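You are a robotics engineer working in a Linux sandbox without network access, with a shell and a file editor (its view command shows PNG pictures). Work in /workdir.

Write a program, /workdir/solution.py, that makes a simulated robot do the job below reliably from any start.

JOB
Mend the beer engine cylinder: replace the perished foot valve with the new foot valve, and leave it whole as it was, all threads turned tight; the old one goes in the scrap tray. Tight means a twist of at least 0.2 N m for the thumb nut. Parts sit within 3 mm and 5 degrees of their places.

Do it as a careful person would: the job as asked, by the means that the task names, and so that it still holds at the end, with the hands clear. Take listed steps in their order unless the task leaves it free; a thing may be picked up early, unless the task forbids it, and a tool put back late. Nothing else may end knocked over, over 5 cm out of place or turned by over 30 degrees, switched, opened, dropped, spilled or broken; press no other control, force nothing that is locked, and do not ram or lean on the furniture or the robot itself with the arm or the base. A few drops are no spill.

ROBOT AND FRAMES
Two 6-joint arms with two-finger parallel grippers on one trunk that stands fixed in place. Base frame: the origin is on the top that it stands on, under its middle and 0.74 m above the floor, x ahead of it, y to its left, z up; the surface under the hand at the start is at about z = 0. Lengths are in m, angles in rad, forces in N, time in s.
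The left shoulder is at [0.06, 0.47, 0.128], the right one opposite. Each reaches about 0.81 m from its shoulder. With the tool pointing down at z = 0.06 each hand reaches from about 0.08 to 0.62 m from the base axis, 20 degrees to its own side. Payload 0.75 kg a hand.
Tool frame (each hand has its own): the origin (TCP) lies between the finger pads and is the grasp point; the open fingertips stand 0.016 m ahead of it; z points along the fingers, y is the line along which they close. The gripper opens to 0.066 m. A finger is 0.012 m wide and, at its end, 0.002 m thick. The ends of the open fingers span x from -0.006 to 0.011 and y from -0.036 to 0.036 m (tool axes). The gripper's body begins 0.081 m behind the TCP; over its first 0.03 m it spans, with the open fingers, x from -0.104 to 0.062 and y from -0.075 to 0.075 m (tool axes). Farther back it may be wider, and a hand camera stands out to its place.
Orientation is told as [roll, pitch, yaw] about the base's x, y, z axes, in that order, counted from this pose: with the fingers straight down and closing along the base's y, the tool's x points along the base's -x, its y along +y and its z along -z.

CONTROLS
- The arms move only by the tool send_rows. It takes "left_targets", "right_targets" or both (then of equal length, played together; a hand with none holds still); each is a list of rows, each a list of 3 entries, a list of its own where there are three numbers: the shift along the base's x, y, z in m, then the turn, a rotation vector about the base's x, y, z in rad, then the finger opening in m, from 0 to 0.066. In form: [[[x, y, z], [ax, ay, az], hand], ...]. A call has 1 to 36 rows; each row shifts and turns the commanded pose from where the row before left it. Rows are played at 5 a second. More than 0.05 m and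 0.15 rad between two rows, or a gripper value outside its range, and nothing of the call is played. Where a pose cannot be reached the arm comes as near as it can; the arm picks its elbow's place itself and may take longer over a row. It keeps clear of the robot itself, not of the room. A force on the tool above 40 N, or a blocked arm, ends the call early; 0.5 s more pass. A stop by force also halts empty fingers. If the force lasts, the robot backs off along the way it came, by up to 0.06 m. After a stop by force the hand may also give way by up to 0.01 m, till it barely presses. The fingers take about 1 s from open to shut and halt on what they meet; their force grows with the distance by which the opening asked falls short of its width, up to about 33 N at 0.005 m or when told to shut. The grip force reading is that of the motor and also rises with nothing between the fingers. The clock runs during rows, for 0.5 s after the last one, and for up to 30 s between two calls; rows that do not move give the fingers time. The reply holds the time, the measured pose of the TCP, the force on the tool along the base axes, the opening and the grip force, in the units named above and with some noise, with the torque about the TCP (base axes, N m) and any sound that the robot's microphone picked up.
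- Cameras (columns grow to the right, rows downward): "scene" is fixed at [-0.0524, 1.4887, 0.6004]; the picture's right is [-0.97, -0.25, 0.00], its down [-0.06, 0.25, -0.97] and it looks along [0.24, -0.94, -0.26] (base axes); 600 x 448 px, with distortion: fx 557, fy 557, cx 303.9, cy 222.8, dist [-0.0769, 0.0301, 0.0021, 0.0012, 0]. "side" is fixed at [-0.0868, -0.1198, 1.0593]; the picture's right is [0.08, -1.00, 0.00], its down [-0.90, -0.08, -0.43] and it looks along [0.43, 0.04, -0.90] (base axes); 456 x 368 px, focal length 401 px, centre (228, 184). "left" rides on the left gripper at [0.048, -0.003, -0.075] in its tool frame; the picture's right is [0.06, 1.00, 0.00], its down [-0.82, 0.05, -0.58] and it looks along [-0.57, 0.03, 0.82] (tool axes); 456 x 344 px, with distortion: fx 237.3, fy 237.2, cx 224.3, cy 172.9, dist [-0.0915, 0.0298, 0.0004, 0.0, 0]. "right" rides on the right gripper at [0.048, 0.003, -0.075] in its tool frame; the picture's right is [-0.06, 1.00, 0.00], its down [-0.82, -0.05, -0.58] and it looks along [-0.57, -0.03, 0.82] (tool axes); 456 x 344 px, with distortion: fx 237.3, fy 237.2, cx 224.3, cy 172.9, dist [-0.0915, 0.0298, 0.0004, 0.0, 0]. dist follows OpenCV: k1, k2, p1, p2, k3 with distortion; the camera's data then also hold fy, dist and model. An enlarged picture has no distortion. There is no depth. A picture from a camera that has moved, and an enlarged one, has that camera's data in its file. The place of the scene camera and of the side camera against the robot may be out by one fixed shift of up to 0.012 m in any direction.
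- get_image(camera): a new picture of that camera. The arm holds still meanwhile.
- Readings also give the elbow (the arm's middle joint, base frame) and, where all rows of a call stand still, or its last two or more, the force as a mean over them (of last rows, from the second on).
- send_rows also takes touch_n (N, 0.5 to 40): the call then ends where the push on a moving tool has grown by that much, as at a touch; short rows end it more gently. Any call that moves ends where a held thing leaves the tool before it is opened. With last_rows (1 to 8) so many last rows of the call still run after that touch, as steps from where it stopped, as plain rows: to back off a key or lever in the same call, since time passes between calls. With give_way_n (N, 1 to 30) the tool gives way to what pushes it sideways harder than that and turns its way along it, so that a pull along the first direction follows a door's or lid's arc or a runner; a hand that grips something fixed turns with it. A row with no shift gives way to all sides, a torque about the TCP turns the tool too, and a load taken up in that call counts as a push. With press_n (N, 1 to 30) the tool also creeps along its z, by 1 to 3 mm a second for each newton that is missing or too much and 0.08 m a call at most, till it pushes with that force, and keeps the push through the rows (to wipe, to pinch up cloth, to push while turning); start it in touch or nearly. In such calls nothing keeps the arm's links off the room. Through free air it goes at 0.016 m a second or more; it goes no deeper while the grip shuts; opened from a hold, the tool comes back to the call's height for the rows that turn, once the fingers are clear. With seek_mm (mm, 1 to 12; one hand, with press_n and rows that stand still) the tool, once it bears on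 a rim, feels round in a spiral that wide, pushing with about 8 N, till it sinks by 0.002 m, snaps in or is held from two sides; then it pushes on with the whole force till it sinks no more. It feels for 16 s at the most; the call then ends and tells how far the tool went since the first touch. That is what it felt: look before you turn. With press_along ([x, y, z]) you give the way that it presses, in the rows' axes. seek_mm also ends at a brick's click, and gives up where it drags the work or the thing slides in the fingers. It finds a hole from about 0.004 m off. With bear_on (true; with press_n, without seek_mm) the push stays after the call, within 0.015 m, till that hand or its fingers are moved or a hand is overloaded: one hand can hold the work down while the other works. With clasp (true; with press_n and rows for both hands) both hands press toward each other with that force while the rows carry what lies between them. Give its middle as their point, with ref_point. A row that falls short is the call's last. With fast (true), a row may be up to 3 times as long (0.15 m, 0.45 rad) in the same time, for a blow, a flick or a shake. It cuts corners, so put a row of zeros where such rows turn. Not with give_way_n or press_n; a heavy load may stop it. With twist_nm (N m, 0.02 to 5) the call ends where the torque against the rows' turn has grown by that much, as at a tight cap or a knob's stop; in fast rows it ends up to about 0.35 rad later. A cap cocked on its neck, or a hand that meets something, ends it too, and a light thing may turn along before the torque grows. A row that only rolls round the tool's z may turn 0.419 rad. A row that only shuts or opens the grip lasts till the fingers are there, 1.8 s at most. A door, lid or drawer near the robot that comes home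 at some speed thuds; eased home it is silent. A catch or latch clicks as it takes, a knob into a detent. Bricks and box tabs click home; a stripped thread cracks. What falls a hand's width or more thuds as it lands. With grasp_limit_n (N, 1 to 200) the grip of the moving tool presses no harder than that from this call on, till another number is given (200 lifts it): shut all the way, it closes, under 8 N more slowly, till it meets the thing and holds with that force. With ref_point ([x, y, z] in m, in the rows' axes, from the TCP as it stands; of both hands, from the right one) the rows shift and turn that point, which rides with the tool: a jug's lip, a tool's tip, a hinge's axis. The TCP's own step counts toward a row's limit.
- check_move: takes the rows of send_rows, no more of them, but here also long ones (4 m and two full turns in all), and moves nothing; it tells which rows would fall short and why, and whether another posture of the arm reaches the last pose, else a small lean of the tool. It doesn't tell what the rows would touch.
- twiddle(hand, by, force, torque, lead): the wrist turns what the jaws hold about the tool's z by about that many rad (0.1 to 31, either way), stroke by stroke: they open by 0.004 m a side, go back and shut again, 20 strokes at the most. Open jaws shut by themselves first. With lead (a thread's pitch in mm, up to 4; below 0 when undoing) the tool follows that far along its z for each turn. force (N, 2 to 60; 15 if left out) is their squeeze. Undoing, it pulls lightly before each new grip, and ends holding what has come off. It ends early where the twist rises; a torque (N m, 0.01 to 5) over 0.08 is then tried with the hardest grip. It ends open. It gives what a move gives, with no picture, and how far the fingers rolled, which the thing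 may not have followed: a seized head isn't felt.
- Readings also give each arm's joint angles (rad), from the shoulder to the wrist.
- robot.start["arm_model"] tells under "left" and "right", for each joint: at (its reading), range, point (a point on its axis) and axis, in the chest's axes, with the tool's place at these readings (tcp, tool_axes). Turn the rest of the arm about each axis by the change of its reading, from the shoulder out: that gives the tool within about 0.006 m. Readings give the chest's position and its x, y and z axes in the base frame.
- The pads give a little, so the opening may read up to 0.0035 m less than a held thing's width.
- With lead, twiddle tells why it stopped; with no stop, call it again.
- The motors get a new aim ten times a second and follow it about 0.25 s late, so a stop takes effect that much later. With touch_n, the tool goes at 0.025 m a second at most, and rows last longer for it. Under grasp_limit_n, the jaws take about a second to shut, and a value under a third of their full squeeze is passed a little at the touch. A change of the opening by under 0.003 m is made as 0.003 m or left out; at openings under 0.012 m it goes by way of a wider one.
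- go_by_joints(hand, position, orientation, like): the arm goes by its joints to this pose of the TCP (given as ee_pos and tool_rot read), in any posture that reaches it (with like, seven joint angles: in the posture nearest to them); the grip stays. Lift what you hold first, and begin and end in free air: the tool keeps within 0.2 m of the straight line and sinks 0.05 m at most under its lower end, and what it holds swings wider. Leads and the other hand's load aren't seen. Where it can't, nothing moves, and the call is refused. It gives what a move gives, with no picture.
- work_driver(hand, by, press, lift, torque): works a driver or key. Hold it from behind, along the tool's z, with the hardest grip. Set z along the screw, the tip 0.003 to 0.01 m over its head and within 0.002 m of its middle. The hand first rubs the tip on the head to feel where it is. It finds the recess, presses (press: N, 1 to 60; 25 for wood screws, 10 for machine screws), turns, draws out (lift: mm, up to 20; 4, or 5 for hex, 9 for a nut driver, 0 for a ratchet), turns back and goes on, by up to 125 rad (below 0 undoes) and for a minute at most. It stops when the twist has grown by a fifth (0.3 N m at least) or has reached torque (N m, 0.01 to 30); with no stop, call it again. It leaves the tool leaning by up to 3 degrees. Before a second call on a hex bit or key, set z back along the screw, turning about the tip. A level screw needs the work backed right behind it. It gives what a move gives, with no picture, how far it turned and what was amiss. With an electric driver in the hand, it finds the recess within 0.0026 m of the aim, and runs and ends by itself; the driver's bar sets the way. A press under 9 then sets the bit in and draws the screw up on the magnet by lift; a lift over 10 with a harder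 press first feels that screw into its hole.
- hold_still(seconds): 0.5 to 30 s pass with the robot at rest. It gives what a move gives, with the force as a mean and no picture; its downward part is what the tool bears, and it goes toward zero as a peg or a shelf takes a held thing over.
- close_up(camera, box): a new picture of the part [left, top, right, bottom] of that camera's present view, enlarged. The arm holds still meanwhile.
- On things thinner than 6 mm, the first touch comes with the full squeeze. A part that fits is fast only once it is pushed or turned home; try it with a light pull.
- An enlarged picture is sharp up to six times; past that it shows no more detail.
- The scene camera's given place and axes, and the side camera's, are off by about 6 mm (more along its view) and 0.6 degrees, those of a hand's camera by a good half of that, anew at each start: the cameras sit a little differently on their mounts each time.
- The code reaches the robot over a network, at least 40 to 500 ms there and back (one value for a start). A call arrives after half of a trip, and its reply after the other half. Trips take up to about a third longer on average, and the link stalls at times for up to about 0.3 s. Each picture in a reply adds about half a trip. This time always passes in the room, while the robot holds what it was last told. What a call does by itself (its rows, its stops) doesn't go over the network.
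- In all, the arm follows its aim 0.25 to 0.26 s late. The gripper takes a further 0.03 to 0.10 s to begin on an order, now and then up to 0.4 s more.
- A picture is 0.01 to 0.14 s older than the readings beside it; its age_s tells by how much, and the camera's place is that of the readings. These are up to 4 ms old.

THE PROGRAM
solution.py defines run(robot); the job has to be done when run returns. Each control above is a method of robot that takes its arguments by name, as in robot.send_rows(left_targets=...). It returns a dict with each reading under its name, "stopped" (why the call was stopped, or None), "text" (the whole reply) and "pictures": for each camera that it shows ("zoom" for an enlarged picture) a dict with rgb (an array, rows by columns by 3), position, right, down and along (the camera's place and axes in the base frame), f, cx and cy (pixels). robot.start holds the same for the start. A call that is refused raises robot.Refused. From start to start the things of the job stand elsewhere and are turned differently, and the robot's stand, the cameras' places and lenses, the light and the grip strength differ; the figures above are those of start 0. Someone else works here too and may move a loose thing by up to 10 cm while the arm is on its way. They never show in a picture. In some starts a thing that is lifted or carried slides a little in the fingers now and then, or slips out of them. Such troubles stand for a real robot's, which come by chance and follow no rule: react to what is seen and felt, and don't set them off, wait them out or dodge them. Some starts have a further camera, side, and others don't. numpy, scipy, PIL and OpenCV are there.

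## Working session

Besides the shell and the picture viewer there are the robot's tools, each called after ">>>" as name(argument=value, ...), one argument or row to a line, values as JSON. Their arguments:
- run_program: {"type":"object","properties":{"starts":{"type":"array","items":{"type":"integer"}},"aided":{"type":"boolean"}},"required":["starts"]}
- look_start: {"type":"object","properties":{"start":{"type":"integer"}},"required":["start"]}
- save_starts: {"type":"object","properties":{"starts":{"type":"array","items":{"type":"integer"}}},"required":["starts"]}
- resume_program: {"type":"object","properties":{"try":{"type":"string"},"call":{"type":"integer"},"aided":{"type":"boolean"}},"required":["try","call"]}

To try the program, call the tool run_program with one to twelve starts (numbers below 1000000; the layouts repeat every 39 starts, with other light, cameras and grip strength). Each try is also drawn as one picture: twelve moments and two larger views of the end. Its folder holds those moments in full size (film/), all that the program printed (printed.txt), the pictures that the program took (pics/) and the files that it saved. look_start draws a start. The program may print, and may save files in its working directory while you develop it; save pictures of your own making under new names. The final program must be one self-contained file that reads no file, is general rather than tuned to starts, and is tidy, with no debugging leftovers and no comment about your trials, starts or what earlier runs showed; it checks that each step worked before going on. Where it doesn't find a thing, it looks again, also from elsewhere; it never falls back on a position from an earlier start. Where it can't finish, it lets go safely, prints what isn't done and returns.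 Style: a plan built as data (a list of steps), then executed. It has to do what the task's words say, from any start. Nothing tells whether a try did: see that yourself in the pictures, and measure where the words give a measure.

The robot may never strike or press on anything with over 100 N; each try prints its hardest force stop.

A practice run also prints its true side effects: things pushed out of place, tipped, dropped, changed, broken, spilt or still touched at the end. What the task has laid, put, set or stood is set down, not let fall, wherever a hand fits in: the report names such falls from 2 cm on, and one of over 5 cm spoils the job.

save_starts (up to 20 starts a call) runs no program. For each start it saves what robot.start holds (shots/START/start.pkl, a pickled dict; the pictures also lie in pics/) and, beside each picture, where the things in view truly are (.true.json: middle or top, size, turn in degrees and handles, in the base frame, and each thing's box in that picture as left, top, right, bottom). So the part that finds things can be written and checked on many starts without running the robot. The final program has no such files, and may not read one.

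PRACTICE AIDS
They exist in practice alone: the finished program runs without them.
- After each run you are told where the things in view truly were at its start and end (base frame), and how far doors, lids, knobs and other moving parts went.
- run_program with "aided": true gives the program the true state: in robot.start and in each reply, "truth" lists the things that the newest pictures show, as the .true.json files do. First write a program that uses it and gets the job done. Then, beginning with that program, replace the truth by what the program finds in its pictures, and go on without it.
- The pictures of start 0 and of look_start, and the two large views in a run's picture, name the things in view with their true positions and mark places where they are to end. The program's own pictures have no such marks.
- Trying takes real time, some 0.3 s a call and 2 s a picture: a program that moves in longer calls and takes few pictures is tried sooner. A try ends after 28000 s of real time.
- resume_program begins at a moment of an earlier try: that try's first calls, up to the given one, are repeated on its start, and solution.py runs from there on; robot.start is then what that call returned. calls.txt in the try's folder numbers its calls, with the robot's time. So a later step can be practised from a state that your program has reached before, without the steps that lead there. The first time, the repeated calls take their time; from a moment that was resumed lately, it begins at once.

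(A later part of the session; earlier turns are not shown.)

```bash
cd /workdir && sed -n 500,1080p solution.py
```

```text
OPEN, TIP_Z, PADS = 0.066, 0.016, UP * 0.011
ROD_Y, ROD_TOP, PITCH = 0.05, 0.177, 0.001
BLUE, RED, PAPER, BRASS = (-0.46, 0.83), (0.75, 0.15), (-0.15, 0.23), (0.08, -0.66)
TALL, UPRIGHT, MOST_LEAN = 0.09, 12 * DEG, 50 * DEG
ALL_ROUND = tuple(range(0, 360, 15))


@dataclass(eq=False)
class Kind:
    """What a thing looks like: its solids, its tint over the wood's, where that is and isn't, and how it may lie.

    It looks the same after each of its spins. One with an outline is fitted by the border of its tint. A fit has to
    meet this share of at least count edge points.
    """

    solids: list
    tint: tuple = None
    tinted: np.ndarray = None
    beside: np.ndarray = None
    patch: float = None
    outline: list = None
    yaws: tuple = (0,)
    tilts: tuple = (0,)
    spins: tuple = (0, 180)
    share: float = 0.34
    count: int = 70

    @cached_property
    def skin(self):
        return skin(self.solids, 0.003)

    @cached_property
    def middle(self):
        return (self.skin.min(0) + self.skin.max(0)) / 2

    @cached_property
    def radius(self):
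        return np.hypot(*(self.skin - self.middle)[:, :2].T).max()

    @cached_property
    def length(self):
        return np.ptp(self.skin, axis=0).max()

    @cached_property
    def marks(self):
        points = skin(self.solids, self.radius / 5) if self.tinted is None else self.tinted
        return points[::len(points) // 60 + 1]

    @property
    def tall(self):
        return 2 * self.middle[2] > TALL

    def depth(self, T):
        """How far the thing at T reaches down into the bench."""
        return -apply(T, self.skin)[:, 2].min()

    def resting(self, T):
        """T, shifted till the thing touches the bench with its middle over the origin."""
        return pose(np.r_[-apply(T, self.middle)[:2], self.depth(T)]) @ T

    @cached_property
    def rests(self):
        return [self.resting(spin(yaw * DEG) @ pitched(tilt * DEG)) for tilt in self.tilts
                for yaw in (ALL_ROUND[::1 if self.length > TALL else 2] if tilt % 180 else self.yaws)]


@dataclass(eq=False)
class Part(Kind):
    """A loose part of the cylinder.

    The fingertips take it tip above its foot, where it is width wide, with the tool at this yaw and lean and its axis
    aside from the tool's. It goes onto its seat at one of seat_spins; gates gives the heights of its foot at which it
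    meets a close fit, and with what. Where it lies, it is taken at the height and width that girth gives, or by one of
    its handles, which are given like spans. Set down at a tilt of up to sway, it rights itself.
    """

    tip: float = 0.0
    width: float = 0.0
    yaw: float = -90
    lean: float = 0.0
    aside: float = 0.002
    spins: tuple = ALL_ROUND
    seat_spins: tuple = (0, 180)
    gates: dict = None
    girth: tuple = None
    handles: tuple = ()
    sway: float = 0.0
    soft: bool = False

    def spans(self, T):
        """The ways to pinch it where it is at T, the best first: each is a width, and frames whose y runs across it."""
        height, width = self.girth if tilt_of(T) > UPRIGHT else (self.tip + TIP_Z - PADS[2], self.width)
        lying = np.sin(tilt_of(T)) > 0.25 and self.spins is ALL_ROUND
        angles = np.arctan2(T[2, 1], T[2, 0]) / DEG + np.arange(-36, 37, 18) if lying else np.add(self.spins, self.yaw) % 180
        spans = [(width, [standing(0, 0, height, angle * DEG) for angle in np.unique(angles)]), *self.handles]
        if lying and not self.tall:
            level = inv(T) @ standing(*apply(T, self.middle), np.arctan2(-T[0, 2], T[1, 2]))
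            spans.append((np.ptp(self.skin @ level[:3, 1]), [level @ spin(angle * DEG) for angle in (-20, 0, 20)]))
        return spans

    def overhangs(self, T, hold, opening):
        """Whether, at T, it is in the way of open fingers that come straight down to a hold."""
        return hidden(apply(T @ inv(hold), hand_points(opening)), T[:3, 3] + UP * 10, [(self.solids, T)], 0.001).any()

    def flipped(self, T):
        """T, turned upside down about the part's widest place, which leaves its outline much the same."""
        return T @ pose(UP * 2 * self.girth[0]) @ pitched(np.pi)

    def perches(self, seat):
        """Poses in which it may be caught at its seat: the upright ones, then the tilted ones."""
        upright = [raised(seat, height) for height in (0, 0.006, 0.012)]
        return upright, [upright[2] @ spin(yaw * DEG) @ pitched(tilt * DEG) @ spin(-yaw * DEG)
                         for tilt in (12, 30, 50) for yaw in ALL_ROUND[::2]]

    def rest_for(self, hold):
        """The most upright pose in which it can be set down from a hold."""
        toward = -hold[2, :3]
        slant = np.arccos(np.clip(toward[2], -1, 1))
        tilt = max(slant - MOST_LEAN, 0.0)
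        if tilt > self.sway * DEG:
            tilt = min(self.tilts, key=lambda tilt: (abs(tilt * DEG - slant) > MOST_LEAN, tilt)) * DEG
        return self.resting(pose(axes=rot(unit(np.cross(toward, UP)) * tilt)))

    @cached_property
    def hold(self):
        """Its pose in the tool's axes when it is gripped."""
        tool = pose(UP * self.tip, tool_axes(self.yaw * DEG)) @ pitched(-self.lean * DEG)
        return inv(tool @ pose((-self.aside, 0, -TIP_Z)))


def rim_of_leaflet(inset):
    """Points on the leaflet's face along its foot and its left edge, so far inside them."""
    corner, slope = np.array([-0.0965, 0.213 - inset, 0]), unit(np.array([0.1485, 0, 0.266]))
    return np.vstack([spaced(corner + slope * inset, corner + way, 0.015) for way in (slope * inset - (0, 0.3, 0), slope * 0.28)])


def tray_outline():
    rim = [(sx * x, sy * y) for sx, sy in ((1, 1), (-1, 1), (-1, -1), (1, -1))
           for x, y in ((0.0548, 0.036), (0.051, 0.0398))[::sx * sy]]
    return Silhouette([(x, y, z) for z in (0.001, 0.0255) for x, y in rim],
                      [(i + a, (i + step) % 8 + b) for i in range(8) for a, b, step in ((0, 0, 1), (8, 8, 1), (0, 8, 0))])


BASE = Kind([block(0.0447, 0.0778, 0, 0.008, "tb"), block(0.034, 0.063, 0.008, 0.034),
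             Round(0.0329, 0.034, 0.0382, "t", bore=0.029), Placed(Round(0.0065, 0.034, 0.066, ""), raised(pitched(90 * DEG), 0.022))]
            + [Round(0.003, 0.034, ROD_TOP - 0.001, "s", at=(0, y)) for y in (-ROD_Y, ROD_Y)]
            + [hole(0.0038, 0.0083, (x, y)) for x in (-0.0373, 0.0373) for y in (-0.0702, 0.0702)])
VALVE = dict(solids=[Round(0.0035, 0, 0.016, "bs"), Round(0.014, 0.016, 0.021), Round(0.0065, 0.021, 0.033),
                     Round(0.0055, 0.033, 0.034, "t")],
             tinted=skin([Round(0.014, 0.016, 0.021, bore=0.007)], 0.003), tilts=(0, 57, 90, 122, 180),
             tip=0.024, width=0.013, yaw=-57, lean=2, seat_spins=(0, -66, 114, 180), gates={0.034: "base"},
             girth=(0.0185, 0.028), soft=True)
CAGE = Part([Round(0.028, 0, 0.0058, "tb"), Round(0.0242, 0.0058, 0.0107, "tb"), Round(0.0196, 0.0107, 0.0246),
             Round(0.018, 0.0246, 0.026, "t")],
            tilts=(0, 114, 180), tip=0.016, width=0.039, yaw=-57, lean=2, seat_spins=(0, -66, 114, 180),
            gates={0.052: "base", 0.038: "base"}, girth=(0.003, 0.056), sway=25)
BARREL = Part([Round(0.028, 0, 0.115, "tbsi", bore=0.025)], tilts=(0, 90),
              tip=0.086, width=0.056, gates={0.045: "cage"}, girth=(0.062, 0.056), sway=5)
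PISTON = Part([Round(0.0245, 0, 0.0076), Round(0.0245, 0.0076, 0.0164, "ts"), Round(0.0245, 0.0164, 0.0227, "ts"),
               Round(0.005, 0.0227, 0.1507, "s"), Round(0.0036, 0.1507, 0.152, "t")],
              tilts=(0, 98), tip=0.106, width=0.01, lean=5, gates={0.155: "barrel"}, girth=(0.04, 0.01), sway=12)
COVER = Part([Round(0.024, 0, 0.006, ""), block(0.029, 0.063, 0.006, 0.016),
              Round(0.0126, 0.016, 0.032, "tsi", bore=0.0058)]
             + [hole(0.0038, 0.016, (0, y)) for y in (-ROD_Y, ROD_Y)]
             + [Round(0.0047, 0.016, 0.02, "t", at=(x, 0)) for x in (-0.0206, 0.0206)],
             yaws=ALL_ROUND[:12], tilts=(0, 90, 136, 180), tip=0.007, width=0.058, spins=(0, 180),
             gates={0.212: "piston", 0.171: "base", 0.155: "base"}, girth=(0.011, 0.058), sway=42,
             handles=((0.025, [standing(0, 0, 0.027, angle * DEG) for angle in ALL_ROUND[:12]]),
                      (0.01, [pose((x, y, 0.011), rot((np.pi / 2, 0, 0))) for x in (-0.022, 0.022) for y in (-0.027, 0.027)])))
NUT = Part([Round(0.007, 0, 0.004), hole(0.0045, 0), Round(0.0125, 0.004, 0.014, "tbsi", bore=0.0036)],
           tilts=(0, 36, 90, 180), tip=0.0035, width=0.024, aside=0.0005, gates={ROD_TOP: "base"}, girth=(0.009, 0.024), sway=15)

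KINDS = {
    "base": BASE, "old valve": Part(**VALVE), "new valve": Part(tint=BLUE, **VALVE), "cage": CAGE, "barrel": BARREL,
    "piston": PISTON, "cover": COVER, "left nut": NUT, "right nut": NUT,
    "tray": Kind([block(0.052, 0.037, 0, 0.004)] + [block(0.0015, 0.038, 0, 0.026, at=(x, 0)) for x in (-0.0535, 0.0535)]
                 + [block(0.053, 0.0015, 0, 0.026, at=(0, y)) for y in (-0.0385, 0.0385)],
                 RED, outline=[tray_outline()], yaws=ALL_ROUND[:12], share=0.38, count=32),
    "rack": Kind([block(0.02, 0.05, 0, 0.024)] + [hole(0.0043, 0.024, (0, y)) for y in (-0.025, 0.025)],
                 beside=Round(0.075, 0, 0).ring(0.075, 0.01, 0.02)[0] * (0.7, 1, 1), yaws=ALL_ROUND[:12], share=0.38),
    "leaflet": Kind([Convex([(x, y, z) for y in (-0.213, 0.213) for x, z in ((-0.0965, 0), (0.052, 0.266), (0.0965, 0))],
                            [(0, 3), (3, 4), (1, 4)])],
                    PAPER, rim_of_leaflet(0.012), rim_of_leaflet(-0.012), yaws=range(-24, 25, 4), share=0.46, count=30),
    "arm's foot": Kind([Round(0.115, 0, 0.025), Round(0.07, 0.025, 0.1)]),
    "mast": Kind([Round(0.055, 0, 0.07), Round(0.025, 0.07, 0.6)]),
}
SEATS = {
    "old valve": standing(0, 0, 0.018), "new valve": standing(0, 0, 0.018), "cage": standing(0, 0, 0.034),
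    "barrel": standing(0, 0, 0.04), "piston": standing(0, 0, 0.06), "cover": standing(0, 0, 0.149),
    "left nut": standing(0, ROD_Y, 0.165), "right nut": standing(0, -ROD_Y, 0.165),
}
OUTSIDE = ["barrel", "piston", "cover", "left nut", "right nut"]
CYLINDER = Kind(BASE.solids + [Placed(solid, SEATS[name]) for name in OUTSIDE for solid in KINDS[name].solids], BRASS,
                skin([Round(0.011, 0.175, 0.179, at=(0, y)) for y in (-ROD_Y, 0, ROD_Y)], 0.003),
                patch=0.011, yaws=range(-90, 90, 10))


def wide_for(width):
    """The opening at which the fingers pass over a thing."""
    return min(max(width + 0.018, 0.04), OPEN)


def fingers(opening, margin=0.0):
    """Both fingers in the tool's axes; with a margin, a cover for all of them up to the gripper's body."""
    corners = np.array([(x, y, TIP_Z) for y in (-0.0001, 0.0016) for x in (0.0088, -0.0013)]
                       + [(x, y, -0.041) for y in (0.0053, 0.0267) for x in (0.0202, -0.0203)])
    if margin:
        corners = np.vstack([corners, [(x, y, z) for x in (-0.026, 0.024) for y in (0.005, 0.03) for z in (-0.05, -0.07)]])
        corners = corners + margin * np.c_[np.sign(corners[:, 0]), np.tile([-1, -1, 1, 1], 4), np.ones(16)]
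    return [Convex((corners + (0, opening / 2, 0)) * (1, side, 1), [(0, 1), (0, 2), (1, 5), (2, 6)]) for side in (-1, 1)]


@lru_cache
def hand_points(opening):
    """Points all over the fingers, the gripper's body and its cameras, in the tool's axes."""
    plate = [(x, side * y, z) for x, y in ((0.015, 0.076), (-0.0235, 0.076), (-0.0362, 0.015), (0.02, 0.012))
             for side in (-1, 1) for z in (-0.081, -0.11)]
    return skin(fingers(opening, 0.0005) + [
        Convex(plate), block(0.0265, 0.058, -0.125, -0.097), block(0.037, 0.024, -0.15, -0.1, at=(-0.067, 0)),
        block(0.02, 0.016, -0.1, -0.06, at=(0.044, 0)), Round(0.036, -0.225, -0.1)], 0.006)


# ---------------------------------------------------------------- the arm

JOINTS = [0, 1, 3, 4, 5, 6]


class Chain:
    """The arm's joints as the readings have them."""

    def __init__(self, model, chest):
        self.at = np.array(model["at"])[JOINTS]
        self.axes = unit(np.array(model["axis"])[JOINTS])
        self.points = np.array(model["point"])[JOINTS] + chest
        self.limits = np.array(model["range"])[JOINTS]
        self.tool = pose(np.array(model["tcp"]) + chest, Rotation.from_matrix(np.array(model["tool_axes"]).T).as_matrix())
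        self.span = np.linalg.norm(np.diff(self.points[[1, 2, 4]], axis=0), axis=1).sum()
        self.wrist = apply(inv(self.tool), self.points[4])

    def frames(self, q):
        """Each joint's axis, a point on it, and the tool's pose."""
        T, axes, points = np.eye(4), [], []
        for axis, point, R in zip(self.axes, self.points, rot(self.axes * (q - self.at)[:, None])):
            axes.append(T[:3, :3] @ axis)
            points.append(apply(T, point))
            T = T @ pose(point - R @ point, R)
        return np.array(axes), np.array(points), T @ self.tool

    def jacobian(self, q):
        axes, points, tool = self.frames(q)
        return np.vstack([np.cross(axes, tool[:3, 3] - points).T, axes.T])

    def solve(self, goal):
        """Joint angles for a tool pose with the elbow up, or None where they don't reach it with room to spare."""
        away = apply(goal, self.wrist) - self.points[1]
        if np.linalg.norm(away) > self.span - 0.005 or np.hypot(*away[:2]) < 0.11:
            return None
        heading = np.arctan2(away[1], away[0])
        q = np.array([heading * self.axes[0, 2], 0, 1.5, 0, 1.6, wrap(tool_angles(goal)[0] - heading) * self.axes[5, 2]])
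        for _ in range(25):
            miss = gap_between(self.frames(q)[2], goal)
            if np.abs(miss).max() < 1e-4:
                q[5] = wrap(q[5])
                return q if (q > self.limits[:, 0] + 0.04).all() and (q < self.limits[:, 1] - 0.04).all() else None
            J = self.jacobian(q)
            q = q + np.clip(np.linalg.solve(J.T @ J + 1e-5 * np.eye(6), J.T @ miss), -0.4, 0.4)
        return None


class Calibration:
    """What lies between the readings and the truth, fitted to the hand camera's sights of the base and the fingers.

    Its numbers: 6 joint offsets, 4 joints' give under weight, the arm's stand (3), the tool on the wrist (5),
    the camera on the tool (6), and the cylinder's base on the bench (3).
    """

    MEAN = np.r_[np.zeros(6), np.array([0.0, 0.1, 0.9, 0.3]) * DEG, np.zeros(17)]
    SPREAD = np.r_[0.02, 0.015, 0.015, 0.05, 0.03, 0.05, np.array([0.1, 0.2, 0.3, 0.3]) * DEG, 0.001, 0.003, 0.003,
                   0.0007, 0.0007, 0.001, 0.003, 0.003, [0.004] * 3, [0.006] * 3, 0.025, 0.025, 0.12]
    MOUNT, BENCH = slice(18, 24), slice(24, 27)

    def __init__(self, chain):
        self.chain, self.x = chain, self.MEAN.copy()
        self.cov = np.diag(self.SPREAD ** 2)
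        self.guess = np.eye(4)
        self.sights, self.finger_sights = [], []

    @property
    def base(self):
        x, y, yaw = self.x[self.BENCH]
        return self.guess @ standing(x, y, 0, yaw)

    @property
    def mount(self):
        return nudged(np.eye(4), self.x[self.MOUNT])

    def levers(self, q):
        """The first 18 numbers' ways of moving the tool, as twists in the robot's axes."""
        axes, points, tool = self.chain.frames(q)
        weights = [(1, 0.8, (points[1] + points[2]) / 2), (2, 0.6, (points[2] + points[4]) / 2),
                   (4, 0.4, (points[4] + points[5]) / 2), (5, 0.5, apply(tool, (-0.008, 0, -0.1)))]
        torque = [sum(np.cross(at - points[j], -9.81 * mass * UP) @ axes[j] for link, mass, at in weights if link >= j)
                  for j in range(1, 5)]
        turns = np.vstack([np.cross(points, axes).T, axes.T])
        return np.hstack([turns, turns[:, 1:5] * torque, adjoint(pose(points[1]))[:, 2:5], adjoint(tool)[:, :5]])

    def to_bench(self, levers):
        """The motion that takes a read pose to the true one, in the axes of the cylinder's base."""
        x, E = self.x, inv(self.base)
        stages = [levers[:, 10:13] @ x[10:13]]
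        stages += [levers[:, j] * x[j] + (levers[:, 5 + j] * x[5 + j] if 1 <= j <= 4 else 0) for j in range(6)]
        for twist in stages + [levers[:, 13:18] @ x[13:18]]:
            shift, turn = twist[:3], twist[3:]
            E = E @ pose(shift + np.cross(turn, shift) / 2 + np.cross(turn, np.cross(turn, shift)) / 6, rot(turn))
        return E

    def camera(self, told, levers):
        return self.to_bench(levers) @ told @ self.mount

    def expect(self, told, levers):
        """The base in the camera's axes, and how the numbers move it."""
        T = inv(self.camera(told, levers))
        return T, np.hstack([-adjoint(inv(self.base)) @ levers, -adjoint(inv(T)), np.eye(6)[:, [0, 1, 5]]])

    @staticmethod
    def wobble(T, size=1.0):
        """The covariance of what the numbers can't describe, for a thing at T in the camera's axes."""
        return doubt(T, pose((0, 0, 0.05)), [0.0004 * size] * 3, [0.002 * size] * 3)

    def solve(self):
        for _ in range(2):
            H = np.diag(self.SPREAD ** -2.0)
            g = H @ (self.MEAN - self.x)
            for k, (told, levers, fit) in enumerate(self.sights):
                T, J = self.expect(told, levers)
                newest = k == len(self.sights) - 1
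                info = np.linalg.solve(np.eye(6) + fit.info @ self.wobble(T, 0.25 if newest else 1.0), fit.info)
                miss = step_between(T, fit.T)
                if not newest and k > 1:
                    info = info / (1 + miss @ info @ miss / 40)
                H += J.T @ info @ J
                g += J.T @ info @ miss
            for nominal, fit in self.finger_sights:
                T = inv(nominal @ self.mount)
                J = -adjoint(inv(T))
                H[self.MOUNT, self.MOUNT] += J.T @ fit.info @ J
                g[self.MOUNT] += J.T @ fit.info @ step_between(T, fit.T)
            self.cov = np.linalg.inv(H)
            self.x = self.x + self.cov @ g


class Arm:
    """The left arm, moved and measured in true poses on the bench."""

    def __init__(self, robot):
        self.robot, self.reply = robot, robot.start
        self.chain = Chain(robot.start["arm_model"]["left"], np.array(robot.start["chest position"]))
        self.cal = Calibration(self.chain)
        self.asked, self.aim = OPEN, -UP
        self.play = np.array([0.006, 0.008, 0.008, 0.0025, 0.0025, 0.004])
        self.lag, self.way = np.zeros(6), np.zeros(6)

    @property
    def q(self):
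        return np.array(self.reply["left_joint angles"])[JOINTS]

    @property
    def read(self):
        return pose(self.reply["left_ee_pos"], Rotation.from_euler("xyz", self.reply["left_tool_rot"]).as_matrix() @ TOOL_DOWN)

    @property
    def to_bench(self):
        return self.cal.to_bench(self.cal.levers(self.q))

    @property
    def tool(self):
        return self.to_bench @ self.read

    @property
    def shoulder(self):
        return apply(inv(self.cal.base), self.chain.points[1])

    @property
    def waist(self):
        return self.shoulder * (1, 1, 0)

    @property
    def opening(self):
        return self.reply["left_opening"]

    def heading(self, place):
        away = place - self.waist
        return np.arctan2(away[1], away[0])

    def call(self, control, **arguments):
        try:
            self.reply = getattr(self.robot, control)(**arguments)
        except self.robot.Refused as refusal:
            raise Trouble(f"a move was refused ({refusal})")
        return self.reply["stopped"]

    def rows(self, steps, **options):
        """Play rows of shift and turn. A stop is a trouble unless one was asked for; returns whether that came."""
        for first in range(0, len(steps), 36):
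            some = steps[first:first + 36]
            stopped = self.call("send_rows", left_targets=[[s[:3].tolist(), s[3:].tolist(), self.asked] for s in some], **options)
            if stopped:
                if "now the measured" in stopped:
                    self.aim = self.read[:3, 2]
                if "twist_nm" in options and "torque" in stopped:
                    return True
                raise Trouble(f"the arm was stopped ({stopped})")
            for step in some:
                self.aim = rot(step[3:]) @ self.aim
        return False

    def grip(self, opening):
        self.asked = float(opening)
        self.rows([np.zeros(6)] * 2)

    def reading_for(self, goal):
        """The pose and joint angles that are read when the tool is truly at goal; None where it can't be."""
        read = inv(self.to_bench) @ goal
        for _ in range(2):
            q = self.chain.solve(read)
            if q is None:
                return None, None
            read = inv(self.cal.to_bench(self.cal.levers(q))) @ goal
        return read, q

    def turn_to(self, q):
        """About how far the tool's yaw changes on the way to these joint angles."""
        return sum((q[j] - self.q[j]) * self.chain.axes[j, 2] for j in (0, 5))

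    def take_up(self, change):
        """What the joints' commands need beyond a change of their angles to get through their friction."""
        way = np.sign(change)
        moving = np.abs(change) > (0.0004, 0.0004, 0.0004, 0.001, 0.001, 0.002)
        return moving * way * np.maximum(self.play - way * self.lag, 0.0007)

    def note_lag(self, asked, moved):
        """Follow where each joint stands in its dead band, and learn the band's width from reversals."""
        self.lag = self.lag + asked - moved
        for j in np.flatnonzero(np.abs(moved) > 0.0015):
            way = np.sign(moved[j])
            if way == -self.way[j] and abs(moved[j]) < 0.03:
                self.play[j] = np.clip(self.play[j] + 0.2 * (way * self.lag[j] - self.play[j]), 0.001, 0.016)
            self.way[j], self.lag[j] = way, way * self.play[j]
        self.lag = np.clip(self.lag, -2 * self.play, 2 * self.play)

    def reckon_lag(self, q, steps):
        """Work out where steps from these joint angles have left each joint in its dead band."""
        for step in steps:
            change = np.linalg.solve(self.chain.jacobian(q), step)
            q, lag = q + change, self.lag + change
            self.lag, self.way = np.clip(lag, -self.play, self.play), np.sign(lag) * (np.abs(lag) > 1.5 * self.play)

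    def go(self, goal, speed=0.15, arch=((0, 1), (0, 0)), touching=False):
        """One straight move; arch gives heights above that line at shares of its length."""
        start, turn = self.read, 0.0
        end = inv(self.to_bench) @ goal
        short = close(start, end, 0.02, 0.1)
        read, q = (None, None) if short else self.reading_for(goal)
        if q is not None:
            end, turn = read, self.turn_to(q)
        shares, heights = np.array(arch, float)
        rate = gap_between(*between(start, end, turn, (0.5, 0.51))) * 100
        legs = np.outer(np.diff(shares), rate) + np.outer(np.diff(heights), np.eye(6)[2])
        times = np.r_[0, np.cumsum(np.maximum(np.linalg.norm(legs[:, :3], axis=1) / (speed / 5),
                                              np.linalg.norm(legs[:, 3:], axis=1) / 0.11) + 1e-9)]
        ticks = np.linspace(0, times[-1], int(np.ceil(times[-1])) + 1)
        path = [raised(T, height) for T, height in
                zip(between(start, end, turn, np.interp(ticks, times, shares)), np.interp(ticks, times, heights))]
        steps = [gap_between(a, b) for a, b in zip(path, path[1:])]
        q, J = self.q, self.chain.jacobian(self.q)
        change = np.linalg.solve(J, steps[0]) * len(steps)
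        extra = self.take_up(change)
        steps[0] = steps[0] + J @ extra
        self.rows(steps)
        if short and not touching:
            self.note_lag(change + extra, np.linalg.solve(J, gap_between(start, self.read)))
        else:
            self.reckon_lag(q, steps)

    def plumb(self, goal, speed=0.08):
        """Straight up or down to goal, in stages that each make up for the last one's drift."""
        height = self.tool[2, 3] - goal[2, 3]
        for left in np.linspace(height, 0, int(abs(height) / 0.045) + 2)[1:]:
            self.go(raised(goal, left), speed)

    def trim(self, goal, point):
        """Bring a point that rides with the tool over its goal with the wrist alone, which has the least friction."""
        J, start, end = self.chain.jacobian(self.q), self.read, inv(self.to_bench) @ goal
        lever = np.vstack([(J[:3] + np.cross(J[3:].T, start[:3, :3] @ point).T)[:2], J[5]])
        miss = np.r_[(apply(end, point) - apply(start, point))[:2], gap_between(start, end)[5]]
        change = np.r_[0, 0, 0, np.linalg.solve(lever[:, 3:], miss)]
        asked = np.clip(change, -0.03, 0.03) + self.take_up(change)
        self.rows([J @ asked])
        self.note_lag(asked, np.linalg.solve(J, gap_between(start, self.read)))

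    def settle(self, goal, within=0.0008, point=(0, 0, TIP_Z), speed=0.04):
        """Go to goal and correct until the point is over its place; a hand that bears on something just above stays there."""
        for attempt in range(8):
            miss, turn = apply(goal, point) - apply(self.tool, point), gap_between(self.tool, goal)[3:]
            if attempt and miss[2] < -0.0012 and self.reply["left_ft_force"][2] > 11:
                if miss[2] < -0.004:
                    raise Trouble("something is in the way of the hand")
                goal = raised(goal, 0.0008 - miss[2])
                self.go(goal, speed, touching=True)
            elif abs(miss[2]) > 0.0015 or attempt < 4 and (np.hypot(*miss[:2]) > 0.002 or np.hypot(*turn[:2]) > 0.9 * DEG):
                self.go(goal, speed)
            elif np.hypot(*miss[:2]) > within or abs(turn[2]) > 0.002 + 12 * within:
                self.trim(goal, point)
            else:
                return
        if not close(self.tool, goal, 0.008, 0.1):
            raise Trouble("the hand does not get to its place")

    def descend(self, goal, within=0.0008):
        """Bring the open fingers down round a thing, having first lined them up above it."""
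        above = raised(goal, 0.022)
        if self.tool[2, 3] > goal[2, 3] + 0.009:
            self.plumb(above)
            self.settle(above, 0.001)
        self.settle(goal, within, speed=0.03)

    def roll(self, angle, rise=0.0, rate=0.41, **options):
        """Turn the wrist alone; a positive angle turns clockwise, seen from above."""
        n = max(int(np.ceil(abs(angle) / rate)), 1)
        return self.rows([np.r_[UP * rise, self.aim * angle] / n] * n, **options)

    def take_aim(self):
        """Order the present pose outright, after which the commanded way of the tool's z is known."""
        read = self.read
        self.call("go_by_joints", hand="left", position=read[:3, 3].tolist(), like=np.insert(self.q, 2, 0.0).tolist(),
                  orientation=Rotation.from_matrix(read[:3, :3] @ TOOL_DOWN).as_euler("xyz").tolist())
        self.aim = read[:3, 2]


class Eye:
    """The left hand's camera."""

    def __init__(self, arm):
        self.arm = arm
        self.lens = View(arm.robot.start["pictures"]["left"])
        self.mounts = [inv(arm.read) @ self.lens.told]

    @property
    def nominal(self):
        return nudged(self.mounts[0], np.median([step_between(self.mounts[0], m) for m in self.mounts], 0))

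    @property
    def mount(self):
        return self.nominal @ self.arm.cal.mount

    @property
    def place(self):
        return apply(self.arm.tool, self.mount[:3, 3])

    def picture(self, points=None, margin=10):
        """A picture, enlarged to these points if there are any, with the camera's true pose."""
        arm = self.arm
        if points is None:
            view = View(arm.robot.get_image(camera="left")["pictures"]["left"])
        else:
            pixels = self.lens.project(apply(inv(arm.tool @ self.mount), points))
            size = np.array([self.lens.width, self.lens.height])
            lo, hi = np.clip(pixels.min(0) - margin, 0, size), np.clip(pixels.max(0) + margin, 0, size)
            half = size / 2 * np.clip(((hi - lo) / size).max(), 1 / 5, 1)
            middle = np.clip((lo + hi) / 2, half, size - half)
            box = [int(round(v)) for v in (*(middle - half), *(middle + half))]
            view = View(arm.robot.close_up(camera="left", box=box)["pictures"]["zoom"])
        if len(self.mounts) < 15:
            self.mounts.append(inv(arm.read) @ view.told)
        return view, arm.cal.camera(view.told, arm.cal.levers(arm.q))


# ---------------------------------------------------------------- the bench

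CELL, HALF = 0.004, 0.6
```

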